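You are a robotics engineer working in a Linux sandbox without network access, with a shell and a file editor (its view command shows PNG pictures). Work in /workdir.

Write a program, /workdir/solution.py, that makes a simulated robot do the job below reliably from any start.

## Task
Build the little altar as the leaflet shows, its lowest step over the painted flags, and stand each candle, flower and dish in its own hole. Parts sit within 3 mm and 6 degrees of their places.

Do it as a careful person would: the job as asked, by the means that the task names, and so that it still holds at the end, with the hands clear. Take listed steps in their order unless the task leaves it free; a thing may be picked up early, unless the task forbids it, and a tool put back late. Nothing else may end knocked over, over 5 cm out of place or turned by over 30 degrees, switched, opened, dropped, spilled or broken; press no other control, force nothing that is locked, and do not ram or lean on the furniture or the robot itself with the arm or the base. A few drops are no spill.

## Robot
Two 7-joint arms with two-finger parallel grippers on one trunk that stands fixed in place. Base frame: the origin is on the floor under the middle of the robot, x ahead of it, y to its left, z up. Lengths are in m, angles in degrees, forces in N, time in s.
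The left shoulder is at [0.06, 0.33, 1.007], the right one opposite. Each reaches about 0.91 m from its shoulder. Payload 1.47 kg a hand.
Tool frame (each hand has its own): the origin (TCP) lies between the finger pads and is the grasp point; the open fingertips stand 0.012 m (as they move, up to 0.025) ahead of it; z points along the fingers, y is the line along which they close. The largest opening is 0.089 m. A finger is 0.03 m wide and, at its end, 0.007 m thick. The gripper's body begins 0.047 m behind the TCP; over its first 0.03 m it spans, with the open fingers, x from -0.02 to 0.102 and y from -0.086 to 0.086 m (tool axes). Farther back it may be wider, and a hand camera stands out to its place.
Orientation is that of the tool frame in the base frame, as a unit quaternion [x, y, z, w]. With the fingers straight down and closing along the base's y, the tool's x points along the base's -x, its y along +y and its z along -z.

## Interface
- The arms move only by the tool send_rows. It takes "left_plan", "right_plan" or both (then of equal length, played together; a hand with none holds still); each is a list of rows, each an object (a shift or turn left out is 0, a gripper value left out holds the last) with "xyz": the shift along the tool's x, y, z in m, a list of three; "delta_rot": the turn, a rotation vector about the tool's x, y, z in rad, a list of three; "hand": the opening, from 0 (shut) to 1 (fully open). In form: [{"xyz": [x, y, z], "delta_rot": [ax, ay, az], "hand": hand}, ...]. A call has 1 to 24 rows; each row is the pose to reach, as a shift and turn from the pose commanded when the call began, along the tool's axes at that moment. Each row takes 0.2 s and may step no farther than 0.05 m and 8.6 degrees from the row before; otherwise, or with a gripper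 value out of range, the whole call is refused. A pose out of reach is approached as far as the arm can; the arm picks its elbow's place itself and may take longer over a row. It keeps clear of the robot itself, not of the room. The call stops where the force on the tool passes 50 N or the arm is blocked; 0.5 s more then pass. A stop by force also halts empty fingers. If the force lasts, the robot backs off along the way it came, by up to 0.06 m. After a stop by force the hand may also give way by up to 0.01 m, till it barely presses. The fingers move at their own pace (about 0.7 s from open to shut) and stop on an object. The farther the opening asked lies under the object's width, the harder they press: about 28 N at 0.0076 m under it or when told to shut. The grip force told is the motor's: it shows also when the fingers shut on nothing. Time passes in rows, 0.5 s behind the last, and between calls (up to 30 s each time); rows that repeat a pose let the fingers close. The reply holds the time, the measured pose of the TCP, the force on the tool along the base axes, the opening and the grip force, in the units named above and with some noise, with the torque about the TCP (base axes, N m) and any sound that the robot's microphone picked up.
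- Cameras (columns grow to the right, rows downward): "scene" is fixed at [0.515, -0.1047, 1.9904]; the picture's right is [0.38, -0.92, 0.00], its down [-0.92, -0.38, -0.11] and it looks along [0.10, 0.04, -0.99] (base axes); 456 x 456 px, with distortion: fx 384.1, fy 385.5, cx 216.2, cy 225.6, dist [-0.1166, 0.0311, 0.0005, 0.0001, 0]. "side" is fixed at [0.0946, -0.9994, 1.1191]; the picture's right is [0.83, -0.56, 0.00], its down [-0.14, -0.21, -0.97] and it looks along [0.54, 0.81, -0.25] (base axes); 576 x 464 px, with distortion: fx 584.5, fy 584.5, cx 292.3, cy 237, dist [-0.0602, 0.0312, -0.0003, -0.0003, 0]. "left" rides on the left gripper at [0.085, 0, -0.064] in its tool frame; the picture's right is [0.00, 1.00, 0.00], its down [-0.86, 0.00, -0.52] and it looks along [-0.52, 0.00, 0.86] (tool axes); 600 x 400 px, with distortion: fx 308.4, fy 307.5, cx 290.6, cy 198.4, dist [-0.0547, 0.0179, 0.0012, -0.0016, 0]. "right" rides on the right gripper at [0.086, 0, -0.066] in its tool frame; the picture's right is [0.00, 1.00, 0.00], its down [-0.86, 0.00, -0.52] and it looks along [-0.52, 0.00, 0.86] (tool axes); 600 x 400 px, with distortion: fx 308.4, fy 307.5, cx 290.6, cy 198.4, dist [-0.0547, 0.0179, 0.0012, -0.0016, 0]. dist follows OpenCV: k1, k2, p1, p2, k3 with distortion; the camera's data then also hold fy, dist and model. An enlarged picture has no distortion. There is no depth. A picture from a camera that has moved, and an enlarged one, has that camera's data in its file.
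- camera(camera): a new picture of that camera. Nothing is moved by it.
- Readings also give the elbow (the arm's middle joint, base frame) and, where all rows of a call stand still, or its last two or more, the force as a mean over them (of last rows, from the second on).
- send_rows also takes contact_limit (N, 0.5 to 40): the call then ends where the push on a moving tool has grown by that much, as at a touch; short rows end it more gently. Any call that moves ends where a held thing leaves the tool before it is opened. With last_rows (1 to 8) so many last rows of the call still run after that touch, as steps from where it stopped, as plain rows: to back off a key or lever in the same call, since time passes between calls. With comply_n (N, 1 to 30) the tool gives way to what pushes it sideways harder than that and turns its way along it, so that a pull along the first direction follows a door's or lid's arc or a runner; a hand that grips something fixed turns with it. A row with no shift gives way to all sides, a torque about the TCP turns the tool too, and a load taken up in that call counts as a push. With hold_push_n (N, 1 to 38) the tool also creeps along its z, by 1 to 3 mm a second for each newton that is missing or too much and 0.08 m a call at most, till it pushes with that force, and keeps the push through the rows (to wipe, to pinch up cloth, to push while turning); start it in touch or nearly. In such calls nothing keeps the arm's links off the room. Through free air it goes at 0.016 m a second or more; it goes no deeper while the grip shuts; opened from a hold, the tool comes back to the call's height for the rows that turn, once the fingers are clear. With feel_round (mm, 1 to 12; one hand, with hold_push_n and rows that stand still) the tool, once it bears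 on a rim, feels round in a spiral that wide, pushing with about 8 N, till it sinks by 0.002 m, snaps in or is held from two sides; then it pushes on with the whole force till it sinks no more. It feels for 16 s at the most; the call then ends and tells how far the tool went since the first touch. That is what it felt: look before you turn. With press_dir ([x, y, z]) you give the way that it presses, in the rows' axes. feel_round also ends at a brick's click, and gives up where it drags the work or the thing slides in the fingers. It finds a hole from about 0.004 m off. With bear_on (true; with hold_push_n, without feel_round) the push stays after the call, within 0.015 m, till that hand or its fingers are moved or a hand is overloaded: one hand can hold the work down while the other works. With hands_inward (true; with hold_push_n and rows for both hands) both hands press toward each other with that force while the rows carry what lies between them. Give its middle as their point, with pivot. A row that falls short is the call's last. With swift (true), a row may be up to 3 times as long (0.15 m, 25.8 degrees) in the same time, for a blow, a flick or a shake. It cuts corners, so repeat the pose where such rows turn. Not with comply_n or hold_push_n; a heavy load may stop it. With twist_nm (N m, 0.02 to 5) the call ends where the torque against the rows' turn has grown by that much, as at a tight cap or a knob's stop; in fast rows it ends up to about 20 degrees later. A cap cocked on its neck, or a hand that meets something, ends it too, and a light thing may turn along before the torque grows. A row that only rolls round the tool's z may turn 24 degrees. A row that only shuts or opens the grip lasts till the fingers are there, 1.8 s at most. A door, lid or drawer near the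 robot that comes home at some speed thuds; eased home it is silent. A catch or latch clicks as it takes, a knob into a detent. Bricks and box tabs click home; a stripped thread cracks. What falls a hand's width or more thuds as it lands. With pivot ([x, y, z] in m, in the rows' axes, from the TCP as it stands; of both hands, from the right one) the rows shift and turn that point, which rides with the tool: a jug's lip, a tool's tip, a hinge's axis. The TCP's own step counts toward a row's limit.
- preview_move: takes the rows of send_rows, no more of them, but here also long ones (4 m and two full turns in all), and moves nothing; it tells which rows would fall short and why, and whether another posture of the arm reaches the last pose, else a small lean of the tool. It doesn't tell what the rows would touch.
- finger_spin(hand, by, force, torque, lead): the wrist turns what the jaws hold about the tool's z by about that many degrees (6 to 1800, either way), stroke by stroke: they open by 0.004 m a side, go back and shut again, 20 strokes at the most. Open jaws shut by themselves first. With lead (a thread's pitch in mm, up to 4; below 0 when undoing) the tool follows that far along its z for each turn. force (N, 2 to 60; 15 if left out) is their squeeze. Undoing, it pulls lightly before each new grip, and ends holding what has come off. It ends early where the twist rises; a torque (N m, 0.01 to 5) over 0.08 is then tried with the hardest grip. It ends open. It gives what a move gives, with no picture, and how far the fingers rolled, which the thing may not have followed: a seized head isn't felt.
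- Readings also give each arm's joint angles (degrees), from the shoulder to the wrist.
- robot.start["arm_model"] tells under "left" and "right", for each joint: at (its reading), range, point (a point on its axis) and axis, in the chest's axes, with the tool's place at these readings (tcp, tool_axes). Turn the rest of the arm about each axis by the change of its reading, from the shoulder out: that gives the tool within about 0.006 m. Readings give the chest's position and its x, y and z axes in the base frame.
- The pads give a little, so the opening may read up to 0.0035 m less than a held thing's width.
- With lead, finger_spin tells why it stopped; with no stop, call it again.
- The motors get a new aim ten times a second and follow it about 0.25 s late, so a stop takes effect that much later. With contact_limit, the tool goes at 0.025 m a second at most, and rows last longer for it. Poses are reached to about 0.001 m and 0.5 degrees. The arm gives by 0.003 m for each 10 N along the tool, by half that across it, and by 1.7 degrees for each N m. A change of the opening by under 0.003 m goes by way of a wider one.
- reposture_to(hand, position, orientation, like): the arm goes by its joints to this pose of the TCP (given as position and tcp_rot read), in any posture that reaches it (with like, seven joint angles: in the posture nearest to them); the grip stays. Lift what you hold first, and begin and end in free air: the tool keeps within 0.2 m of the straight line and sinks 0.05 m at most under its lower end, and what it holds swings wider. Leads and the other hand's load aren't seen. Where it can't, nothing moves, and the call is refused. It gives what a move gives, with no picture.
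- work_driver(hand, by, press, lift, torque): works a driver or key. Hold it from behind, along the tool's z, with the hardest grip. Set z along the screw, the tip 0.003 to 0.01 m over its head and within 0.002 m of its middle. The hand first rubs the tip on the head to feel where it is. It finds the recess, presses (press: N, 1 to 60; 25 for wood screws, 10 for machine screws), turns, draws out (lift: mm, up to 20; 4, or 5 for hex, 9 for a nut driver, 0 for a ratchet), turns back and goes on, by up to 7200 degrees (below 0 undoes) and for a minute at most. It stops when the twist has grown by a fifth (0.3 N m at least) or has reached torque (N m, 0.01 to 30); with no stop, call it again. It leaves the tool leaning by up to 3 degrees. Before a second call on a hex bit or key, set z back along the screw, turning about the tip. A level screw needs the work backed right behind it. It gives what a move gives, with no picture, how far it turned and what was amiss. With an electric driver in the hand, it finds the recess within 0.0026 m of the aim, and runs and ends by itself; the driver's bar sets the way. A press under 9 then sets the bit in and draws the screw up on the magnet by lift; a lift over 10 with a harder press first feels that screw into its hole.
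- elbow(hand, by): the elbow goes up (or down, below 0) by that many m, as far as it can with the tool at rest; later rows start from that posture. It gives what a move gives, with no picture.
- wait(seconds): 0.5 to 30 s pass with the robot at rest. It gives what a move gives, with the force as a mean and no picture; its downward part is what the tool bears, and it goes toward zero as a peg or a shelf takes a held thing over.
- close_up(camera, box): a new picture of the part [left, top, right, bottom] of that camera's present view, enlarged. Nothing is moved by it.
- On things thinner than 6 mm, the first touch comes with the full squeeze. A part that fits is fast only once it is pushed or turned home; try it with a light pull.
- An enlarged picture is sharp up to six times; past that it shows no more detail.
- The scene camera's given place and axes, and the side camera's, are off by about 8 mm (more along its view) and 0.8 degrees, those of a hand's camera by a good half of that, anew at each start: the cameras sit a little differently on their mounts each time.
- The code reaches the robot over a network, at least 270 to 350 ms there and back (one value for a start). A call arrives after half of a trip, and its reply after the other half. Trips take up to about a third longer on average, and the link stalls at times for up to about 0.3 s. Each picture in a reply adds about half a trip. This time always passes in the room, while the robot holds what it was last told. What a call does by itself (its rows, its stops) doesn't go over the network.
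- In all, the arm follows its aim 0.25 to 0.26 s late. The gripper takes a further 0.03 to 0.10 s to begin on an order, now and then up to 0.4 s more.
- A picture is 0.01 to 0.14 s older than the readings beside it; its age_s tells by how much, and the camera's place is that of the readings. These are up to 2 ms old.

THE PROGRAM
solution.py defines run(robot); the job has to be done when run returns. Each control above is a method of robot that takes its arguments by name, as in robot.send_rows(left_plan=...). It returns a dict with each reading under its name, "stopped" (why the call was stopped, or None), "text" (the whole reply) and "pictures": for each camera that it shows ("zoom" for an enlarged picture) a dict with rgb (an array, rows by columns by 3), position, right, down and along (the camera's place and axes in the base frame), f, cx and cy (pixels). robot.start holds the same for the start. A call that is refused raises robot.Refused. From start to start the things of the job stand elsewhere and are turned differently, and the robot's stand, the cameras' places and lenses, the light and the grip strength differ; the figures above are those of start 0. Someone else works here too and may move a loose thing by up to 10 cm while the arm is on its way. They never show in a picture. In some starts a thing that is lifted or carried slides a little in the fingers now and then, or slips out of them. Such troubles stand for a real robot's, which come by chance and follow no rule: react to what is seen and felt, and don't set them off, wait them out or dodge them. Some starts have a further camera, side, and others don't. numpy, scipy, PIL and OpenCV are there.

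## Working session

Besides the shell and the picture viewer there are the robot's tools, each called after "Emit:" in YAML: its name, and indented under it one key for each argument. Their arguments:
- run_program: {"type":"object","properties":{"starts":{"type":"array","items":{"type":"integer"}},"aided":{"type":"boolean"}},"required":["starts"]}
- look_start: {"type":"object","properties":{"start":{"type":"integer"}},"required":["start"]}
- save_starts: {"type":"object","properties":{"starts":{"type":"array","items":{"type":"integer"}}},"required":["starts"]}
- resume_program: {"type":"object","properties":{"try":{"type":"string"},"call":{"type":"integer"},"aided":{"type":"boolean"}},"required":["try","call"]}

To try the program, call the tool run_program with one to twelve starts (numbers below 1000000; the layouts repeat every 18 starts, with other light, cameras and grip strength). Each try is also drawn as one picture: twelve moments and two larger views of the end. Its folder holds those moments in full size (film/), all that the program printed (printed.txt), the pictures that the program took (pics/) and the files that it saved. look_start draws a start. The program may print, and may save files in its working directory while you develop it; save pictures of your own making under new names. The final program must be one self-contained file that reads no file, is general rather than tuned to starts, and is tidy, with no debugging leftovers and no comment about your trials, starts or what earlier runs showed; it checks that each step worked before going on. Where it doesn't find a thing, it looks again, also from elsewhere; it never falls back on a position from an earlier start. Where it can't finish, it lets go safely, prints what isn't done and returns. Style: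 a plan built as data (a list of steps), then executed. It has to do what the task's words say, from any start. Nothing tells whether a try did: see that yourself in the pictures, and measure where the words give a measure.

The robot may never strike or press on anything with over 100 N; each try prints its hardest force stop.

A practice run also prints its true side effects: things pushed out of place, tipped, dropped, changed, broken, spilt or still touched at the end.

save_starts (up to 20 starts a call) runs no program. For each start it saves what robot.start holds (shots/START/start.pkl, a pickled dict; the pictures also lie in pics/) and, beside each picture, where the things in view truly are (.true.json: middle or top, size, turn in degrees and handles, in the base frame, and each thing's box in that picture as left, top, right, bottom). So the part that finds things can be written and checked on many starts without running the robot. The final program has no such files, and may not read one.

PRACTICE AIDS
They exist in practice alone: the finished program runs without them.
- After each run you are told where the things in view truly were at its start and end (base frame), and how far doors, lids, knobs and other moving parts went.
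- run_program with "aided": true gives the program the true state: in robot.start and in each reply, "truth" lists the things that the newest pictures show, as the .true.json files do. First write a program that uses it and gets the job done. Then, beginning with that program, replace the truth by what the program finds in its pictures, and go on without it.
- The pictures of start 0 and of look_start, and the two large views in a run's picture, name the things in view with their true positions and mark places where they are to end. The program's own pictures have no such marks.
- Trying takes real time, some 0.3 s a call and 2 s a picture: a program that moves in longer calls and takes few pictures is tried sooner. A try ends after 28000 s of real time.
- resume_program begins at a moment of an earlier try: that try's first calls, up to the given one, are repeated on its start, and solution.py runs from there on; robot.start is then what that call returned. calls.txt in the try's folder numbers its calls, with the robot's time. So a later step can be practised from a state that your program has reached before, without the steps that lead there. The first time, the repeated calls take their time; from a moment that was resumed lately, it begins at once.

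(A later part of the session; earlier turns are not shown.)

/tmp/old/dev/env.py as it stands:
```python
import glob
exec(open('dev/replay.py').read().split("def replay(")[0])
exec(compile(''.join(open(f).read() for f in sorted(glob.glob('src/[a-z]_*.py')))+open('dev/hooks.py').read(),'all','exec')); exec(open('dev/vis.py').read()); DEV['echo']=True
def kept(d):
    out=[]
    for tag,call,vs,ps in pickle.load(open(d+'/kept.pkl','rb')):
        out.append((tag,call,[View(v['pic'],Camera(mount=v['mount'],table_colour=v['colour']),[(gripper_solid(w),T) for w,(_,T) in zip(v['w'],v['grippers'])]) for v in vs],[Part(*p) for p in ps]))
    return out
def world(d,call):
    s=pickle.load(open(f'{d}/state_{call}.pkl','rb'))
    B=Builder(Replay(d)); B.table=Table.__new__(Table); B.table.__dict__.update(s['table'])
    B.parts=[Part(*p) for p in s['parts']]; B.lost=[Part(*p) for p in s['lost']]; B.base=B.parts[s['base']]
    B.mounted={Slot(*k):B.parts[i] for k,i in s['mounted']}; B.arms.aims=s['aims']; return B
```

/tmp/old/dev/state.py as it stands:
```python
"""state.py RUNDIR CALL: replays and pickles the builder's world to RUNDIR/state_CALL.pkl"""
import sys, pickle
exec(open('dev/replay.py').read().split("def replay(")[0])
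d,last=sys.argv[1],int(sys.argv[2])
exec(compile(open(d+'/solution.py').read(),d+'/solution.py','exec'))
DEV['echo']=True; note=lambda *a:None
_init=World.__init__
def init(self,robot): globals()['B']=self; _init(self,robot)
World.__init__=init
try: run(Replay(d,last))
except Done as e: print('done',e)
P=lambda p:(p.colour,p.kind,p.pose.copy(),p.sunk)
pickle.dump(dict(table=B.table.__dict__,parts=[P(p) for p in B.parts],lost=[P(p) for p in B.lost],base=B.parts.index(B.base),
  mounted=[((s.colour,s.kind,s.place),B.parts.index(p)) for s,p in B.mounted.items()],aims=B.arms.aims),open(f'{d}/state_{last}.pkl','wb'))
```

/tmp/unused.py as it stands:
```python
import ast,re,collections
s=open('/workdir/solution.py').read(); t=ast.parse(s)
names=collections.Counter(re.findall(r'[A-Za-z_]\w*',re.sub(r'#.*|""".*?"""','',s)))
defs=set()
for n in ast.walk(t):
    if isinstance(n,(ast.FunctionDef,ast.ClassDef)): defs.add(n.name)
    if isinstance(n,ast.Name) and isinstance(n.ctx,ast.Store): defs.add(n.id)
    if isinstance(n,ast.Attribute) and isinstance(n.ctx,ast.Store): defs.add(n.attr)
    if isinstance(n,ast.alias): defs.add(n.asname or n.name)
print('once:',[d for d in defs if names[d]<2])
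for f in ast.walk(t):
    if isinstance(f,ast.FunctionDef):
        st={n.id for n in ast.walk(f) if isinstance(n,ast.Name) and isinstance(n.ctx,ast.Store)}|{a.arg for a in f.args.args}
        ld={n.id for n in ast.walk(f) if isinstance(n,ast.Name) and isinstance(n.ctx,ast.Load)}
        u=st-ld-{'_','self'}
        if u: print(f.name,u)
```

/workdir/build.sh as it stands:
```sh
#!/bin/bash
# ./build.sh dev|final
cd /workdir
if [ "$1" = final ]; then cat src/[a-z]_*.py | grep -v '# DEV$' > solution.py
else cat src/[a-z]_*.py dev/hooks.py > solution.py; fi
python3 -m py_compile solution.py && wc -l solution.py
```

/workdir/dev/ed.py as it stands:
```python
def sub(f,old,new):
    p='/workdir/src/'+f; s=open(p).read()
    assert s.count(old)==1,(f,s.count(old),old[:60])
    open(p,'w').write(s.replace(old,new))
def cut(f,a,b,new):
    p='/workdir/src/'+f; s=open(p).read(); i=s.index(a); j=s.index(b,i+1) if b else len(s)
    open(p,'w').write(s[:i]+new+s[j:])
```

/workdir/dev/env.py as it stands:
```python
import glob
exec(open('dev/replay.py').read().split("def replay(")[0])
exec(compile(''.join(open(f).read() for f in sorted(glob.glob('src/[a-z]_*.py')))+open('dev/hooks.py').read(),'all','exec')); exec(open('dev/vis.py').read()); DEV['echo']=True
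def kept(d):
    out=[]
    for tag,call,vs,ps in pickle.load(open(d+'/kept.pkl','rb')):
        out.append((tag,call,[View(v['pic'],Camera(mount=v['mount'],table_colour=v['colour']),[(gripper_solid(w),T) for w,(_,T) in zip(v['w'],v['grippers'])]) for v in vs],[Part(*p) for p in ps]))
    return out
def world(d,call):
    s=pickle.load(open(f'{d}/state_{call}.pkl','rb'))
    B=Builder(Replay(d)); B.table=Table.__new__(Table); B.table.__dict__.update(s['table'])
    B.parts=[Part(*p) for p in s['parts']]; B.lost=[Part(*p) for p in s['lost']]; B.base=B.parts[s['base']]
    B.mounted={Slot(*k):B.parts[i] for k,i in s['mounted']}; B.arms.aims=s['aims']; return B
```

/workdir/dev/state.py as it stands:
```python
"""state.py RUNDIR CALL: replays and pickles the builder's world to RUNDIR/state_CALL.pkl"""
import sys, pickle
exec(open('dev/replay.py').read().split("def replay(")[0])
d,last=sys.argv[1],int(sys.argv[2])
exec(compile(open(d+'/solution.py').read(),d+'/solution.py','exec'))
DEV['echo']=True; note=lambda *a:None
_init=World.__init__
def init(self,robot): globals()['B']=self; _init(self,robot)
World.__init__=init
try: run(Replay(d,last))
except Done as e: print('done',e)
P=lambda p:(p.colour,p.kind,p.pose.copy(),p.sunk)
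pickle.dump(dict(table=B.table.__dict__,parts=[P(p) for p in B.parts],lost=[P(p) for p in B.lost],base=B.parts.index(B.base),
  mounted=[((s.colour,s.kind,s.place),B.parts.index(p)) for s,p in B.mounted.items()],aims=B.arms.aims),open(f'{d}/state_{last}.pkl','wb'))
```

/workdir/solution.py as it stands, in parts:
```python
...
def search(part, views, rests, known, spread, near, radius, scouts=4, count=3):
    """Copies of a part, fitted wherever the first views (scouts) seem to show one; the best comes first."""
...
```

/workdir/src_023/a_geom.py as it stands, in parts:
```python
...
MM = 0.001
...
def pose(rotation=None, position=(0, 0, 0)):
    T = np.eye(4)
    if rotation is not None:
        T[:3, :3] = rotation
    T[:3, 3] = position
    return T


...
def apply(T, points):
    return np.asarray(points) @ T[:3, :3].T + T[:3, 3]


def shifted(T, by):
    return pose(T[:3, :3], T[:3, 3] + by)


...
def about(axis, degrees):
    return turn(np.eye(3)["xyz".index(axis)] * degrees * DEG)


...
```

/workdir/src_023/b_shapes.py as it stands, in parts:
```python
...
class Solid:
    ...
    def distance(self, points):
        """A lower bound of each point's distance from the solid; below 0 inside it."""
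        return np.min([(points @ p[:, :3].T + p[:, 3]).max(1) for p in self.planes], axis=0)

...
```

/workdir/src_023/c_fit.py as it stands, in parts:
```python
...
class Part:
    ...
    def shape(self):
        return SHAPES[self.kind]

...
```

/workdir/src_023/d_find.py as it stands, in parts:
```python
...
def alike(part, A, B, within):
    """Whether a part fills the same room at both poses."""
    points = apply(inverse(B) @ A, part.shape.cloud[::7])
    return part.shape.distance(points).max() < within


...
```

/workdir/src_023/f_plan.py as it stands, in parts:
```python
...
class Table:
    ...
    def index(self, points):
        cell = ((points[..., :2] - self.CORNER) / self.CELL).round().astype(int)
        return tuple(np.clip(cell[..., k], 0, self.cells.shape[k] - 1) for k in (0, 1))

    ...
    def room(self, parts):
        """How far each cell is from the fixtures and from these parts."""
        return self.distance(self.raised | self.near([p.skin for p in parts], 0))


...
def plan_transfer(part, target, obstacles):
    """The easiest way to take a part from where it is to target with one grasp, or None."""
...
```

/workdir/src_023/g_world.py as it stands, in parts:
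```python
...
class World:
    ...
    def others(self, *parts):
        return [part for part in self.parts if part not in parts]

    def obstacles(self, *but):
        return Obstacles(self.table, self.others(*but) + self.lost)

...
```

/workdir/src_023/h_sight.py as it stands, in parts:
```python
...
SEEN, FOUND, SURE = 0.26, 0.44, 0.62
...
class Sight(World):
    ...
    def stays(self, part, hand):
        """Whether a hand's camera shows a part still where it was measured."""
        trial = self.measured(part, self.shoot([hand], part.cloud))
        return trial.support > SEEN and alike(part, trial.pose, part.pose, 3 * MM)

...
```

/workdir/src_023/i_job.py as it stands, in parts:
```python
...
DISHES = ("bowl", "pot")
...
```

Emit:
run_program:
  starts: [70006,148,150,151,70005,70008,152,153,154,155,156,157]

```text
start 70006: the program ran to its end; ended at 1293 s after 627 calls; force stops 0; side effects: none; picture: runs/023_start70006/film.png
truly, at the start (base frame, m): altar base middle [0.756, -0.061, 0.751], turned -86.0 degrees; stepped side middle [0.845, -0.272, 0.8], turned -90.0 degrees; stepped side middle [0.845, -0.328, 0.8], turned -90.0 degrees; altar step middle [0.7, 0.156, 0.756], turned -1.0 degrees; altar step middle [0.74, 0.347, 0.756], turned 0.0 degrees; altar step middle [0.723, 0.254, 0.756], turned 3.0 degrees; wooden cross middle [0.695, -0.32, 0.799], turned -90.0 degrees; arch post middle [0.645, -0.27, 0.791], turned -90.0 degrees; potted marigold middle [0.695, -0.27, 0.772], turned -90.0 degrees; altar candle middle [0.645, -0.32, 0.773], turned -90.0 degrees; altar candle middle [0.595, -0.32, 0.773], turned -90.0 degrees; gourd bowl middle [0.558, 0.063, 0.753], turned -84.0 degrees; arch post middle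 [0.645, -0.37, 0.791], turned -90.0 degrees; potted marigold middle [0.695, -0.37, 0.772], turned -90.0 degrees; altar candle middle [0.595, -0.27, 0.773], turned -90.0 degrees; altar candle middle [0.595, -0.37, 0.773], turned -90.0 degrees
truly, at the end (base frame, m): altar base middle [0.626, -0.061, 0.751], turned -91.0 degrees; stepped side middle [0.628, 0.039, 0.802], turned -91.0 degrees; stepped side middle [0.625, -0.161, 0.802], turned -91.0 degrees; altar step middle [0.566, -0.06, 0.796], turned -91.0 degrees; altar step middle [0.627, -0.06, 0.826], turned -91.0 degrees; altar step middle [0.687, -0.061, 0.856], turned -91.0 degrees; wooden cross middle [0.687, -0.061, 0.903], turned -91.0 degrees; arch post middle [0.689, 0.056, 0.895], turned -87.0 degrees; potted marigold middle [0.688, -0.001, 0.877], turned -62.0 degrees; altar candle middle [0.626, -0.132, 0.847], turned 8.0 degrees; altar candle middle [0.627, -0.036, 0.847], turned -1.0 degrees; gourd bowl middle [0.568, 0.008, 0.807], turned -125.0 degrees; arch post middle [0.685, -0.18, 0.895], turned -71.0 degrees; potted marigold middle [0.685, -0.121, 0.877], turned -66.0 degrees; altar candle middle [0.627, 0.012, 0.847], turned -4.0 degrees; altar candle middle [0.626, -0.084, 0.847], turned 12.0 degrees
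The altar is built.

start 148: the program ran to its end; ended at 1305 s after 635 calls; force stops 0; side effects: none; picture: runs/023_start148/film.png
truly, at the start (base frame, m): altar base middle [0.756, -0.061, 0.751], turned -86.0 degrees; stepped side middle [0.845, -0.272, 0.8], turned -90.0 degrees; stepped side middle [0.845, -0.328, 0.8], turned -90.0 degrees; altar step middle [0.7, 0.156, 0.756], turned -1.0 degrees; altar step middle [0.74, 0.347, 0.756], turned 0.0 degrees; altar step middle [0.723, 0.254, 0.756], turned 3.0 degrees; wooden cross middle [0.695, -0.32, 0.799], turned -90.0 degrees; arch post middle [0.645, -0.27, 0.791], turned -90.0 degrees; potted marigold middle [0.695, -0.27, 0.772], turned -90.0 degrees; altar candle middle [0.645, -0.32, 0.773], turned -90.0 degrees; altar candle middle [0.595, -0.32, 0.773], turned -90.0 degrees; gourd bowl middle [0.558, 0.063, 0.753], turned -84.0 degrees; arch post middle [0.645, -0.37, 0.791], turned -90.0 degrees; potted marigold middle [0.695, -0.37, 0.772], turned -90.0 degrees; altar candle middle [0.595, -0.27, 0.773], turned -90.0 degrees; altar candle middle [0.595, -0.37, 0.773], turned -90.0 degrees
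truly, at the end (base frame, m): altar base middle [0.626, -0.072, 0.751], turned -90.0 degrees; stepped side middle [0.626, 0.028, 0.802], turned -90.0 degrees; stepped side middle [0.625, -0.172, 0.802], turned -90.0 degrees; altar step middle [0.566, -0.072, 0.796], turned -90.0 degrees; altar step middle [0.626, -0.072, 0.826], turned -90.0 degrees; altar step middle [0.686, -0.072, 0.856], turned -90.0 degrees; wooden cross middle [0.685, -0.072, 0.903], turned -90.0 degrees; arch post middle [0.685, 0.047, 0.895], turned -72.0 degrees; potted marigold middle [0.686, -0.012, 0.877], turned -148.0 degrees; altar candle middle [0.625, 0.001, 0.847], turned -15.0 degrees; altar candle middle [0.626, -0.048, 0.847], turned 9.0 degrees; gourd bowl middle [0.567, -0.004, 0.807], turned -114.0 degrees; arch post middle [0.686, -0.19, 0.895], turned -80.0 degrees; potted marigold middle [0.686, -0.132, 0.877], turned -63.0 degrees; altar candle middle [0.626, -0.143, 0.847], turned -5.0 degrees; altar candle middle [0.626, -0.095, 0.847], turned 16.0 degrees
The altar is built.

start 150: the program ran to its end; ended at 1331 s after 654 calls; force stops 0; side effects: none; picture: runs/023_start150/film.png
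truly, at the start (base frame, m): altar base middle [0.796, -0.059, 0.751], turned -74.0 degrees; stepped side middle [0.845, -0.272, 0.8], turned -90.0 degrees; stepped side middle [0.845, -0.328, 0.8], turned -90.0 degrees; altar step middle [0.755, 0.159, 0.756], turned 0.0 degrees; altar step middle [0.74, 0.347, 0.756], turned 0.0 degrees; altar step middle [0.778, 0.248, 0.756], turned -4.0 degrees; wooden cross middle [0.695, -0.32, 0.799], turned -90.0 degrees; arch post middle [0.645, -0.27, 0.791], turned -90.0 degrees; potted marigold middle [0.695, -0.27, 0.772], turned -90.0 degrees; altar candle middle [0.645, -0.32, 0.773], turned -90.0 degrees; altar candle middle [0.595, -0.32, 0.773], turned -90.0 degrees; gourd bowl middle [0.593, 0.06, 0.753], turned -71.0 degrees; arch post middle [0.645, -0.37, 0.791], turned -90.0 degrees; potted marigold middle [0.695, -0.37, 0.772], turned -90.0 degrees; altar candle middle [0.595, -0.27, 0.773], turned -90.0 degrees; altar candle middle [0.595, -0.37, 0.773], turned -90.0 degrees
truly, at the end (base frame, m): altar base middle [0.625, -0.06, 0.751], turned -91.0 degrees; stepped side middle [0.625, -0.16, 0.802], turned -91.0 degrees; stepped side middle [0.627, 0.04, 0.802], turned -91.0 degrees; altar step middle [0.565, -0.06, 0.796], turned -91.0 degrees; altar step middle [0.626, -0.06, 0.826], turned -90.0 degrees; altar step middle [0.686, -0.06, 0.856], turned -91.0 degrees; wooden cross middle [0.686, -0.06, 0.903], turned -91.0 degrees; arch post middle [0.687, 0.058, 0.895], turned -90.0 degrees; potted marigold middle [0.687, 0.0, 0.877], turned -52.0 degrees; altar candle middle [0.626, -0.132, 0.847], turned 7.0 degrees; altar candle middle [0.626, -0.036, 0.847], turned -1.0 degrees; gourd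 bowl middle [0.565, -0.127, 0.807], turned -102.0 degrees; arch post middle [0.685, -0.178, 0.895], turned -61.0 degrees; potted marigold middle [0.685, -0.12, 0.877], turned -63.0 degrees; altar candle middle [0.626, 0.013, 0.847], turned 6.0 degrees; altar candle middle [0.626, -0.084, 0.847], turned 16.0 degrees
Trouble in the step draw_base: the cream bowl isn't where it was
The altar is built.

start 151: the program ran to its end; ended at 1319 s after 645 calls; force stops 0; side effects: none; picture: runs/023_start151/film.png
truly, at the start (base frame, m): altar base middle [0.745, -0.062, 0.751], turned -92.0 degrees; stepped side middle [0.845, -0.272, 0.8], turned -90.0 degrees; stepped side middle [0.845, -0.328, 0.8], turned -90.0 degrees; altar step middle [0.744, 0.166, 0.756], turned 5.0 degrees; altar step middle [0.705, 0.368, 0.756], turned -1.0 degrees; altar step middle [0.755, 0.258, 0.756], turned 0.0 degrees; wooden cross middle [0.695, -0.32, 0.799], turned -90.0 degrees; arch post middle [0.645, -0.27, 0.791], turned -90.0 degrees; potted marigold middle [0.695, -0.27, 0.772], turned -90.0 degrees; altar candle middle [0.645, -0.32, 0.773], turned -90.0 degrees; altar candle middle [0.595, -0.32, 0.773], turned -90.0 degrees; gourd bowl middle [0.574, 0.074, 0.753], turned -88.0 degrees; arch post middle [0.645, -0.37, 0.791], turned -90.0 degrees; potted marigold middle [0.695, -0.37, 0.772], turned -90.0 degrees; altar candle middle [0.595, -0.27, 0.773], turned -90.0 degrees; altar candle middle [0.595, -0.37, 0.773], turned -90.0 degrees
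truly, at the end (base frame, m): altar base middle [0.628, -0.066, 0.751], turned -91.0 degrees; stepped side middle [0.63, 0.034, 0.802], turned -91.0 degrees; stepped side middle [0.627, -0.166, 0.802], turned -91.0 degrees; altar step middle [0.569, -0.065, 0.796], turned -91.0 degrees; altar step middle [0.628, -0.066, 0.826], turned -91.0 degrees; altar step middle [0.688, -0.067, 0.856], turned -91.0 degrees; wooden cross middle [0.688, -0.068, 0.903], turned -91.0 degrees; arch post middle [0.69, 0.051, 0.895], turned -69.0 degrees; potted marigold middle [0.689, -0.007, 0.877], turned -162.0 degrees; altar candle middle [0.627, -0.138, 0.847], turned -11.0 degrees; altar candle middle [0.628, -0.042, 0.847], turned -1.0 degrees; gourd bowl middle [0.569, 0.002, 0.807], turned -116.0 degrees; arch post middle [0.686, -0.185, 0.895], turned -76.0 degrees; potted marigold middle [0.687, -0.127, 0.877], turned -71.0 degrees; altar candle middle [0.63, 0.006, 0.847], turned -6.0 degrees; altar candle middle [0.628, -0.089, 0.847], turned 14.0 degrees
The altar is built.

start 70005: the program ran to its end; ended at 1327 s after 627 calls; force stops 0; side effects: none; picture: runs/023_start70005/film.png
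truly, at the start (base frame, m): altar base middle [0.79, -0.061, 0.751], turned -92.0 degrees; stepped side middle [0.845, -0.272, 0.8], turned -90.0 degrees; stepped side middle [0.845, -0.328, 0.8], turned -90.0 degrees; altar step middle [0.737, 0.144, 0.756], turned -1.0 degrees; altar step middle [0.703, 0.343, 0.756], turned 1.0 degrees; altar step middle [0.706, 0.246, 0.756], turned 1.0 degrees; wooden cross middle [0.695, -0.32, 0.799], turned -90.0 degrees; arch post middle [0.645, -0.27, 0.791], turned -90.0 degrees; potted marigold middle [0.695, -0.27, 0.772], turned -90.0 degrees; altar candle middle [0.645, -0.32, 0.773], turned -90.0 degrees; altar candle middle [0.595, -0.32, 0.773], turned -90.0 degrees; gourd bowl middle [0.64, 0.061, 0.753], turned -90.0 degrees; arch post middle [0.645, -0.37, 0.791], turned -90.0 degrees; potted marigold middle [0.695, -0.37, 0.772], turned -90.0 degrees; altar candle middle [0.595, -0.27, 0.773], turned -90.0 degrees; altar candle middle [0.595, -0.37, 0.773], turned -90.0 degrees
truly, at the end (base frame, m): altar base middle [0.628, -0.081, 0.751], turned -91.0 degrees; stepped side middle [0.63, 0.019, 0.802], turned -91.0 degrees; stepped side middle [0.627, -0.181, 0.802], turned -91.0 degrees; altar step middle [0.568, -0.08, 0.796], turned -91.0 degrees; altar step middle [0.629, -0.081, 0.826], turned -91.0 degrees; altar step middle [0.688, -0.082, 0.856], turned -91.0 degrees; wooden cross middle [0.688, -0.082, 0.903], turned -91.0 degrees; arch post middle [0.69, 0.036, 0.895], turned -91.0 degrees; potted marigold middle [0.689, -0.022, 0.877], turned -138.0 degrees; altar candle middle [0.63, -0.009, 0.847], turned -18.0 degrees; altar candle middle [0.629, -0.058, 0.847], turned -1.0 degrees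; gourd bowl middle [0.57, -0.013, 0.807], turned -135.0 degrees; arch post middle [0.686, -0.2, 0.895], turned -79.0 degrees; potted marigold middle [0.687, -0.143, 0.877], turned -61.0 degrees; altar candle middle [0.627, -0.153, 0.847], turned -7.0 degrees; altar candle middle [0.628, -0.105, 0.847], turned 10.0 degrees
The altar is built.

start 70008: the program ran to its end; ended at 1250 s after 622 calls; force stops 0; side effects: none; picture: runs/023_start70008/film.png
truly, at the start (base frame, m): altar base middle [0.796, -0.059, 0.751], turned -74.0 degrees; stepped side middle [0.845, -0.272, 0.8], turned -90.0 degrees; stepped side middle [0.845, -0.328, 0.8], turned -90.0 degrees; altar step middle [0.755, 0.159, 0.756], turned 0.0 degrees; altar step middle [0.74, 0.347, 0.756], turned 0.0 degrees; altar step middle [0.778, 0.248, 0.756], turned -4.0 degrees; wooden cross middle [0.695, -0.32, 0.799], turned -90.0 degrees; arch post middle [0.645, -0.27, 0.791], turned -90.0 degrees; potted marigold middle [0.695, -0.27, 0.772], turned -90.0 degrees; altar candle middle [0.645, -0.32, 0.773], turned -90.0 degrees; altar candle middle [0.595, -0.32, 0.773], turned -90.0 degrees; gourd bowl middle [0.593, 0.06, 0.753], turned -71.0 degrees; arch post middle [0.645, -0.37, 0.791], turned -90.0 degrees; potted marigold middle [0.695, -0.37, 0.772], turned -90.0 degrees; altar candle middle [0.595, -0.27, 0.773], turned -90.0 degrees; altar candle middle [0.595, -0.37, 0.773], turned -90.0 degrees
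truly, at the end (base frame, m): altar base middle [0.628, -0.062, 0.751], turned -91.0 degrees; stepped side middle [0.627, -0.162, 0.802], turned -91.0 degrees; stepped side middle [0.629, 0.038, 0.802], turned -91.0 degrees; altar step middle [0.568, -0.061, 0.796], turned -90.0 degrees; altar step middle [0.628, -0.061, 0.826], turned -90.0 degrees; altar step middle [0.688, -0.062, 0.856], turned -91.0 degrees; wooden cross middle [0.688, -0.062, 0.903], turned -91.0 degrees; arch post middle [0.69, 0.056, 0.895], turned -80.0 degrees; potted marigold middle [0.689, -0.002, 0.877], turned -61.0 degrees; altar candle middle [0.628, 0.011, 0.847], turned 10.0 degrees; altar candle middle [0.628, -0.037, 0.847], turned 0.0 degrees; gourd bowl middle [0.569, 0.007, 0.807], turned -103.0 degrees; arch post middle [0.686, -0.181, 0.895], turned -76.0 degrees; potted marigold middle [0.687, -0.122, 0.877], turned -60.0 degrees; altar candle middle [0.628, -0.133, 0.847], turned -5.0 degrees; altar candle middle [0.628, -0.085, 0.847], turned 17.0 degrees
The altar is built.

start 152: the program ran to its end; ended at 1325 s after 621 calls; force stops 0; side effects: none; picture: runs/023_start152/film.png
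truly, at the start (base frame, m): altar base middle [0.742, -0.051, 0.751], turned -92.0 degrees; stepped side middle [0.845, -0.272, 0.8], turned -90.0 degrees; stepped side middle [0.845, -0.328, 0.8], turned -90.0 degrees; altar step middle [0.719, 0.174, 0.756], turned 2.0 degrees; altar step middle [0.758, 0.364, 0.756], turned -1.0 degrees; altar step middle [0.686, 0.281, 0.756], turned 1.0 degrees; wooden cross middle [0.695, -0.32, 0.799], turned -90.0 degrees; arch post middle [0.645, -0.27, 0.791], turned -90.0 degrees; potted marigold middle [0.695, -0.27, 0.772], turned -90.0 degrees; altar candle middle [0.645, -0.32, 0.773], turned -90.0 degrees; altar candle middle [0.595, -0.32, 0.773], turned -90.0 degrees; gourd bowl middle [0.576, 0.095, 0.753], turned -76.0 degrees; arch post middle [0.645, -0.37, 0.791], turned -90.0 degrees; potted marigold middle [0.695, -0.37, 0.772], turned -90.0 degrees; altar candle middle [0.595, -0.27, 0.773], turned -90.0 degrees; altar candle middle [0.595, -0.37, 0.773], turned -90.0 degrees
truly, at the end (base frame, m): altar base middle [0.629, -0.05, 0.751], turned -91.0 degrees; stepped side middle [0.632, 0.05, 0.802], turned -91.0 degrees; stepped side middle [0.628, -0.15, 0.802], turned -91.0 degrees; altar step middle [0.57, -0.049, 0.796], turned -91.0 degrees; altar step middle [0.63, -0.05, 0.826], turned -91.0 degrees; altar step middle [0.69, -0.052, 0.856], turned -91.0 degrees; wooden cross middle [0.69, -0.052, 0.903], turned -91.0 degrees; arch post middle [0.692, 0.066, 0.895], turned -92.0 degrees; potted marigold middle [0.691, 0.008, 0.877], turned -34.0 degrees; altar candle middle [0.629, -0.122, 0.847], turned 5.0 degrees; altar candle middle [0.631, -0.026, 0.847], turned 0.0 degrees; gourd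 bowl middle [0.572, 0.019, 0.807], turned -121.0 degrees; arch post middle [0.688, -0.17, 0.895], turned -72.0 degrees; potted marigold middle [0.689, -0.112, 0.877], turned -65.0 degrees; altar candle middle [0.632, 0.022, 0.847], turned -4.0 degrees; altar candle middle [0.63, -0.074, 0.847], turned 13.0 degrees
The altar is built.

start 153: the program ran to its end; ended at 1265 s after 620 calls; force stops 0; side effects: none; picture: runs/023_start153/film.png
truly, at the start (base frame, m): altar base middle [0.79, -0.072, 0.751], turned -94.0 degrees; stepped side middle [0.845, -0.272, 0.8], turned -90.0 degrees; stepped side middle [0.845, -0.328, 0.8], turned -90.0 degrees; altar step middle [0.685, 0.164, 0.754], turned -2.0 degrees; altar step middle [0.737, 0.369, 0.756], turned 1.0 degrees; altar step middle [0.702, 0.254, 0.756], turned -4.0 degrees; wooden cross middle [0.695, -0.32, 0.799], turned -90.0 degrees; arch post middle [0.645, -0.27, 0.791], turned -90.0 degrees; potted marigold middle [0.695, -0.27, 0.772], turned -90.0 degrees; altar candle middle [0.645, -0.32, 0.773], turned -90.0 degrees; altar candle middle [0.595, -0.32, 0.773], turned -90.0 degrees; gourd bowl middle [0.601, 0.089, 0.753], turned -76.0 degrees; arch post middle [0.645, -0.37, 0.791], turned -90.0 degrees; potted marigold middle [0.695, -0.37, 0.772], turned -90.0 degrees; altar candle middle [0.595, -0.27, 0.773], turned -90.0 degrees; altar candle middle [0.595, -0.37, 0.773], turned -90.0 degrees
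truly, at the end (base frame, m): altar base middle [0.626, -0.07, 0.751], turned -91.0 degrees; stepped side middle [0.627, 0.03, 0.802], turned -91.0 degrees; stepped side middle [0.625, -0.17, 0.802], turned -91.0 degrees; altar step middle [0.565, -0.069, 0.796], turned -91.0 degrees; altar step middle [0.626, -0.07, 0.826], turned -91.0 degrees; altar step middle [0.685, -0.07, 0.856], turned -91.0 degrees; wooden cross middle [0.685, -0.07, 0.903], turned -91.0 degrees; arch post middle [0.687, 0.048, 0.895], turned -74.0 degrees; potted marigold middle [0.686, -0.01, 0.877], turned -162.0 degrees; altar candle middle [0.626, -0.142, 0.847], turned -9.0 degrees; altar candle middle [0.626, -0.046, 0.847], turned 11.0 degrees; gourd bowl middle [0.567, -0.002, 0.807], turned -107.0 degrees; arch post middle [0.684, -0.188, 0.895], turned -80.0 degrees; potted marigold middle [0.685, -0.131, 0.877], turned -62.0 degrees; altar candle middle [0.627, 0.002, 0.847], turned -3.0 degrees; altar candle middle [0.626, -0.094, 0.847], turned 13.0 degrees
The altar is built.

start 154: the program ran to its end; ended at 1328 s after 630 calls; force stops 0; side effects: none; picture: runs/023_start154/film.png
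truly, at the start (base frame, m): altar base middle [0.785, -0.04, 0.751], turned -75.0 degrees; stepped side middle [0.845, -0.272, 0.8], turned -90.0 degrees; stepped side middle [0.845, -0.328, 0.8], turned -90.0 degrees; altar step middle [0.74, 0.173, 0.756], turned 0.0 degrees; altar step middle [0.745, 0.373, 0.756], turned 0.0 degrees; altar step middle [0.705, 0.267, 0.756], turned -2.0 degrees; wooden cross middle [0.695, -0.32, 0.799], turned -90.0 degrees; arch post middle [0.645, -0.27, 0.791], turned -90.0 degrees; potted marigold middle [0.695, -0.27, 0.772], turned -90.0 degrees; altar candle middle [0.645, -0.32, 0.773], turned -90.0 degrees; altar candle middle [0.595, -0.32, 0.773], turned -90.0 degrees; gourd bowl middle [0.568, 0.025, 0.753], turned -85.0 degrees; arch post middle [0.645, -0.37, 0.791], turned -90.0 degrees; potted marigold middle [0.695, -0.37, 0.772], turned -90.0 degrees; altar candle middle [0.595, -0.27, 0.773], turned -90.0 degrees; altar candle middle [0.595, -0.37, 0.773], turned -90.0 degrees
truly, at the end (base frame, m): altar base middle [0.626, -0.059, 0.751], turned -91.0 degrees; stepped side middle [0.626, -0.159, 0.802], turned -91.0 degrees; stepped side middle [0.628, 0.041, 0.802], turned -91.0 degrees; altar step middle [0.567, -0.059, 0.796], turned -91.0 degrees; altar step middle [0.627, -0.059, 0.826], turned -91.0 degrees; altar step middle [0.687, -0.06, 0.856], turned -91.0 degrees; wooden cross middle [0.687, -0.06, 0.903], turned -91.0 degrees; arch post middle [0.689, 0.058, 0.895], turned -79.0 degrees; potted marigold middle [0.688, 0.0, 0.877], turned -55.0 degrees; altar candle middle [0.626, -0.132, 0.847], turned 5.0 degrees; altar candle middle [0.627, -0.035, 0.847], turned 2.0 degrees; gourd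 bowl middle [0.566, -0.127, 0.807], turned -102.0 degrees; arch post middle [0.686, -0.178, 0.895], turned -76.0 degrees; potted marigold middle [0.686, -0.12, 0.877], turned -60.0 degrees; altar candle middle [0.629, 0.013, 0.847], turned 5.0 degrees; altar candle middle [0.627, -0.084, 0.847], turned 12.0 degrees
The altar is built.

start 155: the program ran to its end; ended at 1297 s after 630 calls; force stops 0; side effects: none; picture: runs/023_start155/film.png
truly, at the start (base frame, m): altar base middle [0.742, -0.088, 0.751], turned -91.0 degrees; stepped side middle [0.845, -0.272, 0.8], turned -90.0 degrees; stepped side middle [0.845, -0.328, 0.8], turned -90.0 degrees; altar step middle [0.735, 0.17, 0.756], turned -1.0 degrees; altar step middle [0.761, 0.374, 0.756], turned 3.0 degrees; altar step middle [0.687, 0.249, 0.756], turned 0.0 degrees; wooden cross middle [0.695, -0.32, 0.799], turned -90.0 degrees; arch post middle [0.645, -0.27, 0.791], turned -90.0 degrees; potted marigold middle [0.695, -0.27, 0.772], turned -90.0 degrees; altar candle middle [0.645, -0.32, 0.773], turned -90.0 degrees; altar candle middle [0.595, -0.32, 0.773], turned -90.0 degrees; gourd bowl middle [0.571, 0.011, 0.753], turned -106.0 degrees; arch post middle [0.645, -0.37, 0.791], turned -90.0 degrees; potted marigold middle [0.695, -0.37, 0.772], turned -90.0 degrees; altar candle middle [0.595, -0.27, 0.773], turned -90.0 degrees; altar candle middle [0.595, -0.37, 0.773], turned -90.0 degrees
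truly, at the end (base frame, m): altar base middle [0.626, -0.061, 0.751], turned -91.0 degrees; stepped side middle [0.628, 0.04, 0.802], turned -91.0 degrees; stepped side middle [0.625, -0.16, 0.802], turned -91.0 degrees; altar step middle [0.567, -0.06, 0.796], turned -91.0 degrees; altar step middle [0.626, -0.061, 0.826], turned -91.0 degrees; altar step middle [0.686, -0.062, 0.856], turned -91.0 degrees; wooden cross middle [0.686, -0.061, 0.903], turned -91.0 degrees; arch post middle [0.688, 0.056, 0.895], turned -89.0 degrees; potted marigold middle [0.687, -0.002, 0.877], turned -62.0 degrees; altar candle middle [0.627, 0.011, 0.847], turned 11.0 degrees; altar candle middle [0.626, -0.036, 0.847], turned 13.0 degrees; gourd bowl middle [0.566, -0.128, 0.807], turned -132.0 degrees; arch post middle [0.684, -0.18, 0.895], turned -66.0 degrees; potted marigold middle [0.685, -0.122, 0.877], turned -67.0 degrees; altar candle middle [0.626, -0.133, 0.847], turned -5.0 degrees; altar candle middle [0.626, -0.084, 0.847], turned 15.0 degrees
The altar is built.

start 156: the program ran to its end; ended at 1310 s after 631 calls; force stops 0; side effects: none; picture: runs/023_start156/film.png
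truly, at the start (base frame, m): altar base middle [0.79, -0.064, 0.751], turned -95.0 degrees; stepped side middle [0.845, -0.272, 0.8], turned -90.0 degrees; stepped side middle [0.845, -0.328, 0.8], turned -90.0 degrees; altar step middle [0.741, 0.164, 0.756], turned 2.0 degrees; altar step middle [0.666, 0.378, 0.756], turned -6.0 degrees; altar step middle [0.698, 0.281, 0.756], turned 3.0 degrees; wooden cross middle [0.695, -0.32, 0.799], turned -90.0 degrees; arch post middle [0.645, -0.27, 0.791], turned -90.0 degrees; potted marigold middle [0.695, -0.27, 0.772], turned -90.0 degrees; altar candle middle [0.645, -0.32, 0.773], turned -90.0 degrees; altar candle middle [0.595, -0.32, 0.773], turned -90.0 degrees; gourd bowl middle [0.608, 0.044, 0.753], turned -84.0 degrees; arch post middle [0.645, -0.37, 0.791], turned -90.0 degrees; potted marigold middle [0.695, -0.37, 0.772], turned -90.0 degrees; altar candle middle [0.595, -0.27, 0.773], turned -90.0 degrees; altar candle middle [0.595, -0.37, 0.773], turned -90.0 degrees
truly, at the end (base frame, m): altar base middle [0.629, -0.061, 0.751], turned -91.0 degrees; stepped side middle [0.631, 0.039, 0.802], turned -91.0 degrees; stepped side middle [0.627, -0.161, 0.802], turned -91.0 degrees; altar step middle [0.569, -0.06, 0.796], turned -91.0 degrees; altar step middle [0.629, -0.061, 0.826], turned -91.0 degrees; altar step middle [0.689, -0.062, 0.856], turned -91.0 degrees; wooden cross middle [0.689, -0.061, 0.903], turned -91.0 degrees; arch post middle [0.691, 0.056, 0.895], turned -80.0 degrees; potted marigold middle [0.69, -0.002, 0.877], turned -59.0 degrees; altar candle middle [0.628, -0.133, 0.847], turned 0.0 degrees; altar candle middle [0.63, -0.037, 0.847], turned 1.0 degrees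; gourd bowl middle [0.568, -0.129, 0.807], turned -82.0 degrees; arch post middle [0.686, -0.18, 0.895], turned -74.0 degrees; potted marigold middle [0.687, -0.122, 0.877], turned -60.0 degrees; altar candle middle [0.631, 0.011, 0.847], turned 3.0 degrees; altar candle middle [0.629, -0.085, 0.847], turned 14.0 degrees
The altar is built.

start 157: the program ran to its end; ended at 1449 s after 706 calls; force stops 0; side effects: none; picture: runs/023_start157/film.png
truly, at the start (base frame, m): altar base middle [0.759, -0.037, 0.751], turned -90.0 degrees; stepped side middle [0.845, -0.272, 0.8], turned -90.0 degrees; stepped side middle [0.845, -0.328, 0.8], turned -90.0 degrees; altar step middle [0.702, 0.164, 0.756], turned 4.0 degrees; altar step middle [0.737, 0.391, 0.754], turned 5.0 degrees; altar step middle [0.701, 0.266, 0.756], turned 0.0 degrees; wooden cross middle [0.695, -0.32, 0.799], turned -90.0 degrees; arch post middle [0.645, -0.27, 0.791], turned -90.0 degrees; potted marigold middle [0.695, -0.27, 0.772], turned -90.0 degrees; altar candle middle [0.645, -0.32, 0.773], turned -90.0 degrees; altar candle middle [0.595, -0.32, 0.773], turned -90.0 degrees; gourd bowl middle [0.61, 0.059, 0.753], turned -83.0 degrees; arch post middle [0.645, -0.37, 0.791], turned -90.0 degrees; potted marigold middle [0.695, -0.37, 0.772], turned -90.0 degrees; altar candle middle [0.595, -0.27, 0.773], turned -90.0 degrees; altar candle middle [0.595, -0.37, 0.773], turned -90.0 degrees
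truly, at the end (base frame, m): altar base middle [0.627, -0.062, 0.751], turned -91.0 degrees; stepped side middle [0.629, 0.038, 0.802], turned -91.0 degrees; stepped side middle [0.627, -0.162, 0.802], turned -91.0 degrees; altar step middle [0.568, -0.061, 0.796], turned -91.0 degrees; altar step middle [0.628, -0.062, 0.826], turned -91.0 degrees; altar step middle [0.688, -0.062, 0.856], turned -91.0 degrees; wooden cross middle [0.688, -0.062, 0.903], turned -91.0 degrees; arch post middle [0.69, 0.055, 0.895], turned -92.0 degrees; potted marigold middle [0.689, -0.002, 0.877], turned -154.0 degrees; altar candle middle [0.628, -0.134, 0.847], turned -7.0 degrees; altar candle middle [0.629, -0.038, 0.847], turned -1.0 degrees; gourd bowl middle [0.57, 0.007, 0.807], turned -103.0 degrees; arch post middle [0.687, -0.18, 0.895], turned -74.0 degrees; potted marigold middle [0.687, -0.122, 0.877], turned -61.0 degrees; altar candle middle [0.629, 0.01, 0.847], turned 4.0 degrees; altar candle middle [0.628, -0.085, 0.847], turned 13.0 degrees
Trouble in the step mount: the red pot isn't where it was
The altar is built.
```

```bash
cd /workdir; cp final_020.py solution.py; grep -c DOUBT runs/023*/log.txt | tr '\n' ' ' | sed 's/runs.023_start//g; s/.log.txt//g'; echo; grep -h -B3 -A3 "DOUBT\|TROUBLE" runs/023*/log.txt | cut -c1-130 | head -60; python3 - <<'EOF'
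import re,glob,collections,numpy as np
S=collections.defaultdict(list)
for f in glob.glob('runs/023*/log.txt'):
    L=open(f).read().split('\n'); 
    for i,l in enumerate(L):
        if '] grip ' in l:
            for k in (1,2):
                m=re.search(r'refit (.*?) ([\d.]+) \((\S+) (\S+) (\S+)\|',L[i-k])
                if m and 'refit' in L[i-2]: S[m[1],3-k].append((float(m[2]),np.linalg.norm([float(m[j]) for j in (3,4,5)])))
for k in sorted(S): a=np.array(S[k]); print(k,len(a),'support min %.2f med %.2f shift max %.1f'%(a[:,0].min(),np.median(a[:,0]),a[:,1].max()))
EOF
```

```text
148:1 150:2 151:0 152:0 153:0 154:1 155:0 156:0 157:2 70005:1 70006:1 70008:0 
[72 p21 169s c40] take bowl right 0.1 <0.583 -0.169 0.772 yaw-2 lean0 sp177 q[ 0 40 20]> <0.700 -0.560 0.774 yaw-45 lean0 sp45 q[ 
[75 p22 173s c40] refit bowl 0.49 (-1.7 -0.1 -0.4|-0.0 -0.0 -0.3)
[78 p23 176s c41] refit bowl 0.26 (-1.0 -0.1 -0.7|-0.0 -0.0 -0.3)
[78 p23 176s c41] DOUBT
[78 p23 176s c41] take bowl right 0.1 <0.582 -0.169 0.772 yaw-3 lean0 sp179 q[ 0 39 20]> <0.700 -0.560 0.774 yaw-45 lean0 sp45 q[ 
[81 p24 180s c41] refit bowl 0.49 (-0.2 -0.2 -0.5|0.0 -0.0 -0.6)
[84 p24 186s c41] grip 0.0431 [0.0, 0.1, -0.4] (-1.0 -1.1 -0.4|-0.1 -0.1 -0.1)
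--
[69 p20 161s c42] take bowl left 0.0 <0.593 0.060 0.773 yaw-29 lean0 sp127 q[ 0 46 -3]> <0.568 0.232 0.773 yaw-15 lean0 sp207 q[ 0
[72 p21 169s c42] refit bowl 0.74 (0.9 -0.7 0.4|0.0 0.0 1.9)
[75 p22 173s c42] refit bowl 0.01 (-0.1 2.3 0.1|-0.0 0.0 -0.1)
[75 p22 173s c42] DOUBT
[75 p22 173s c42] take bowl left 0.0 <0.594 0.059 0.773 yaw-28 lean0 sp126 q[ 0 46 -1]> <0.568 0.232 0.773 yaw-15 lean0 sp207 q[ 0
[78 p23 176s c42] refit bowl 0.01 (-0.4 2.6 0.1|-0.0 -0.0 -0.0)
[78 p23 176s c42] TROUBLE the cream bowl isn't where it was 
[93 p27 210s c44] settled 0.04 (4.4 7.3 15.2|-0.9 25.4 0.3)
[93 p27 210s c44] seek cream bowl 0 0.746 [((0.83), array([0.579, 0.118, 0.753])), ((0.12), array([ 0.469, -0.054,  0.755]))]
[93 p27 210s c44] goal [ 0.624 -0.06   0.74 ] (-172.0 -1.1 -0.3|0.0 -0.0 -16.2)
--
[133 p35 287s c48] refit bowl 0.56 (-0.0 0.3 -0.3|-0.0 -0.0 -0.2)
[136 p36 291s c48] refit bowl 0.34 (-0.4 0.0 -1.4|-0.0 -0.0 -0.6)
[139 p37 295s c48] refit bowl 0.43 (3.8 -1.5 1.6|0.0 -0.0 1.4)
[139 p37 295s c48] DOUBT
[139 p37 295s c48] take bowl left 0.0 <0.576 0.118 0.771 yaw-14 lean-0 sp167 q[ 0 41  8]> <0.568 0.436 0.773 yaw15 lean0 sp206 q[ 
[143 p38 300s c48] refit bowl 0.53 (0.2 -0.0 -0.2|0.0 -0.0 -0.1)
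[146 p38 306s c48] grip 0.0427 [0.3, -0.2, 0.0] (0.3 -0.1 1.3|-0.2 0.1 0.3)
--
[71 p21 172s c43] refit bowl 0.56 (-2.6 1.1 0.1|-0.0 -0.0 0.7)
[74 p22 175s c43] refit bowl 0.66 (2.6 -1.3 1.2|0.0 -0.0 1.0)
[77 p23 179s c43] refit bowl 0.5 (2.8 -1.3 1.2|0.0 -0.0 1.6)
[77 p23 179s c43] DOUBT
[77 p23 179s c43] take bowl left 0.0 <0.565 0.027 0.773 yaw-29 lean0 sp136 q[ 0 44  2]> <0.568 0.448 0.773 yaw15 lean0 sp203 q[ 0 
[81 p24 185s c43] refit bowl 0.59 (-0.5 0.2 -0.1|-0.0 -0.0 0.8)
[84 p24 191s c43] grip 0.0427 [0.1, -1.1, 0.3] (-0.2 -0.4 -0.5|0.0 0.1 0.2)
--
[78 p23 180s c43] refit bowl 0.59 (-2.7 0.3 -0.6|-0.0 -0.0 0.4)
[81 p24 183s c43] refit bowl 0.41 (2.9 -0.9 0.6|0.0 0.0 0.2)
[84 p25 187s c43] refit bowl 0.51 (3.0 -1.1 0.6|0.0 -0.0 1.0)
[84 p25 187s c43] DOUBT
[84 p25 187s c43] take bowl left 0.0 <0.607 0.060 0.772 yaw-27 lean0 sp115 q[ 0 47  0]> <0.568 0.472 0.772 yaw15 lean0 sp197 q[ 0 
[88 p26 193s c43] refit bowl 0.59 (0.4 0.4 -0.8|-0.0 -0.0 -0.5)
[91 p26 199s c43] grip 0.0428 [-0.7, -0.4, 0.0] (-2.1 1.6 -0.5|0.1 0.1 0.0)
--
[535 p136 1094s c87] take pot right 2.7 <0.653 -0.540 0.773 yaw-44 lean10 sp133 q[-8 34 32]> <0.568 -0.061 0.829 yaw-1 lean10 sp18
[538 p137 1099s c87] refit pot 0.55 (-0.4 0.3 -0.9|-0.0 -0.0 -1.0)
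[541 p138 1102s c87] refit pot 0.01 (-1.1 -0.2 0.0|-0.0 -0.0 -0.1)
[541 p138 1102s c87] DOUBT
[541 p138 1102s c89] take pot right 2.7 <0.653 -0.540 0.772 yaw-45 lean10 sp133 q[-8 34 33]> <0.568 -0.061 0.829 yaw-1 lean10 sp18
[544 p139 1107s c89] refit pot 0.01 (-0.7 -0.1 0.0|0.0 -0.0 -0.1)
[544 p139 1107s c89] TROUBLE the red pot isn't where it was 
[560 p143 1141s c90] settled 0.04 (-8.9 0.4 -30.3|0.1 -27.9 0.3)
[560 p143 1141s c90] seek red pot 0 0.745 [((0.56), array([ 0.629, -0.621,  0.756]))]
[560 p143 1141s c91] seek red pot 48 0.75 [((0.38), array([ 0.631, -0.62 ,  0.756]))]
--
[360 p92 751s c61] refit post 0.46 (-0.1 -0.3 0.1|0.0 0.0 -0.2)
[363 p93 755s c61] refit post 0.46 (0.1 0.2 -0.0|0.0 0.0 -0.2)
[366 p94 760s c61] refit post 0.25 (0.1 0.1 -0.3|0.0 0.0 -0.3)
[366 p94 760s c61] DOUBT
[366 p94 760s c62] take post right 1.9 <0.644 -0.271 0.816 yaw30 lean10 sp174 q[  8  35 -31]> <0.690 0.036 0.920 yaw29 lean10 sp22
[370 p95 767s c62] refit post 0.43 (0.0 0.0 0.0|0.0 0.0 0.1)
('arch', 1) 12 support min 0.87 med 0.92 shift max 2.0
('arch', 2) 12 support min 0.84 med 0.86 shift max 2.5
('bowl', 1) 43 support min 0.41 med 0.67 shift max 2.9
('bowl', 2) 43 support min 0.32 med 0.54 shift max 2.8
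('candle', 1) 48 support min 0.76 med 0.83 shift max 1.2
('candle', 2) 48 support min 0.57 med 0.76 shift max 1.7
('cross', 1) 12 support min 0.69 med 0.73 shift max 2.0
('cross', 2) 12 support min 0.56 med 0.60 shift max 2.0
('marigold', 1) 24 support min 0.61 med 0.70 shift max 2.7
('marigold', 2) 24 support min 0.56 med 0.59 shift max 2.8
('orange step', 1) 12 support min 0.94 med 0.97 shift max 0.4
('orange step', 2) 12 support min 0.84 med 0.86 shift max 0.5
('pink step', 1) 12 support min 0.97 med 0.98 shift max 0.5
('pink step', 2) 12 support min 0.87 med 0.90 shift max 0.8
('post', 1) 23 support min 0.45 med 0.56 shift max 0.4
('post', 2) 23 support min 0.27 med 0.31 shift max 0.7
('pot', 1) 24 support min 0.51 med 0.57 shift max 1.2
('pot', 2) 24 support min 0.41 med 0.48 shift max 1.6
('purple step', 1) 12 support min 0.94 med 0.94 shift max 0.4
('purple step', 2) 12 support min 0.85 med 0.90 shift max 0.6
('side', 1) 36 support min 0.79 med 0.88 shift max 1.2
('side', 2) 36 support min 0.65 med 0.70 shift max 1.1
```

```bash
cd /workdir; export OMP_NUM_THREADS=1; cat > /tmp/e.py <<'EOF'
exec(open('dev/ed.py').read())
sub('h_sight.py','return trial.support > SEEN and alike(part, trial.pose, part.pose, 3 * MM)','return trial.support > SEEN / 2 and alike(part, trial.pose, part.pose, 5 * MM)')
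EOF
python3 /tmp/e.py; for r in 148 150 155 152; do grep -m1 "== draw_base" runs/023_start$r/log.txt; done; cat /tmp/t.py | head -30
```

```text
[69 p20 164s c39] == draw_base
[69 p20 161s c41] == draw_base
[69 p20 163s c37] == draw_base
[69 p20 167s c42] == draw_base
exec(open('dev/env.py').read())
import time
def tryit(B,part,slot,swept=None):
    ob=B.obstacles(part); t=time.time(); B.lose=lambda p:None
    n=[(round(g.width/MM),round(g.cost+h[0][0],1)) for g in grasps(part) for hand in HANDS for h in [holds(hand,part.kind,part.pose,g,g.wide,ob,0.04)] if h]
    print('  picks',n[:8],'direct',plan_transfer(part,B.seat(slot),ob) is not None)
    def pick(part,target):
        for p in (plan_transfer(part,target(),ob),plan_transfer(replace(part,pose=target()),B.seat(slot),ob)):
            if p: print('  PLAN',p.hand,round(p.cost,1),round(p.grasp.width/MM),describe(p.hand,p.pick),describe(p.hand,p.place))
    B.pick_up=pick; B.set_down=lambda T:None
    try: B.park(part,swept,None if swept is not None else B.seat(slot))
    except Trouble as e: print('  ',e)
    print('  %.0fs'%(time.time()-t))
def state(face,mid,h):
    B=world('runs/016_start132',46); sides=sorted([p for p in B.parts if p.kind=='side'],key=lambda p:-p.pose[1,3])
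    R=about('z',h)@about('x',face); sides[0].pose=pose(R,np.array(mid)-R@SHAPES['side'].middle); sides[0].sunk=False
    sides[1].pose=B.seat(SLOTS[0]); B.mounted[SLOTS[0]]=sides[1]
    B.parts=[p for p in B.parts+B.lost if p.kind not in DISHES]; B.lost=[]
    B.altar_body([B.base]).move(difference(B.base_goal,B.base.pose)); return B,sides[0]
if __name__=='__main__':
  for face,mid,h in ((-90,[.901,-.082,.744],-122),(-90,[.8,-.182,.744],-8),(-90,[.812,-.19,.744],126),(-90,[.812,-.19,.744],-54),(90,[.81,-.17,.745],91)):
    B,part=state(face,mid,h); print(face,mid,h); tryit(B,part,SLOTS[1])
```

```bash
cd /workdir; export OMP_NUM_THREADS=1; (for r in 148 150; do python3 dev/state.py runs/023_start$r 69; done) & (for r in 155 152; do python3 dev/state.py runs/023_start$r 69; done); wait
cat > /tmp/d.py <<'EOF'
exec(open('dev/env.py').read())
rng=np.random.default_rng(1); tipped=len(sys.argv)>1
tot=bad=0
for r in (148,150,155,152):
    B=world(f'runs/023_start{r}',69); dishes=[p for p in B.parts if p.kind in DISHES]
    goal=pose(None,(.57,.45,B.table.height+.006))
    for p in dishes:
        T0=p.pose.copy(); room=B.table.room(B.others(p)); edge=B.table.distance(~B.table.ground); ob=B.obstacles(p); n=0
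        while n<25:
            a=rng.uniform(0,2*np.pi); d=rng.uniform(.02,.1); T=shifted(T0,[d*np.cos(a),d*np.sin(a),0])
            if tipped:
                R=about('z',rng.uniform(0,360))@about('y',48); T=pose(R,(*T[:2,3],B.table.height-(p.shape.corners@R[2]).min()))
            m=apply(T,p.shape.middle); gap=room[B.table.index(m)]-.022
            if gap<.003 or edge[B.table.index(m)]<.012: continue
            n+=1; tot+=1; p.pose=T
            if plan_transfer(p,goal,ob) is None and plan_transfer(p,pose(None,(.6,-.56,B.table.height+.006)),ob) is None: bad+=1; print(r,p.kind,m.round(3),'gap %.0f'%(gap/MM))
        p.pose=T0
print(bad,'of',tot)
EOF
python3 /tmp/d.py > /tmp/d0.txt & python3 /tmp/d.py t > /tmp/d1.txt; wait; tail -15 /tmp/d0.txt; echo; tail -25 /tmp/d1.txt
```

```text
done 
done 
done 
done 
0 of 300

155 bowl [ 0.56 -0.23  0.76] gap 4
155 bowl [ 0.59 -0.22  0.76] gap 14
155 bowl [ 0.59 -0.21  0.76] gap 18
155 bowl [ 0.58 -0.12  0.76] gap 14
155 bowl [ 0.53 -0.02  0.76] gap 12
155 bowl [ 0.59 -0.    0.76] gap 22
155 bowl [ 0.6  -0.02  0.76] gap 7
155 bowl [ 0.56 -0.03  0.76] gap 4
155 pot [ 0.6  -0.13  0.76] gap 14
155 pot [ 0.6  -0.13  0.76] gap 14
155 pot [ 0.58 -0.13  0.76] gap 18
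155 pot [ 0.6  -0.09  0.76] gap 10
155 pot [ 0.56 -0.05  0.76] gap 18
155 pot [ 0.59 -0.04  0.76] gap 8
155 pot [ 0.6  -0.06  0.76] gap 18
155 pot [ 0.56 -0.15  0.76] gap 4
155 pot [ 0.61 -0.06  0.76] gap 6
152 bowl [0.61 0.07 0.76] gap 10
152 bowl [ 0.58 -0.21  0.76] gap 22
152 bowl [ 0.6  -0.16  0.76] gap 14
152 pot [ 0.61 -0.02  0.76] gap 6
152 pot [ 0.53 -0.15  0.76] gap 4
152 pot [0.6  0.02 0.76] gap 14
152 pot [ 0.56 -0.12  0.76] gap 6
68 of 300
```

```bash
cd /workdir; ./build.sh final; python3 /tmp/unused.py; awk 'length>120{print FNR": "length}' solution.py; grep -n "note(\|keep(\|DEV\|recorded\|traceback\|open(" solution.py; cp solution.py final_024.py; cp -r src src_024
```

```text
1929 solution.py
once: ['run']
```

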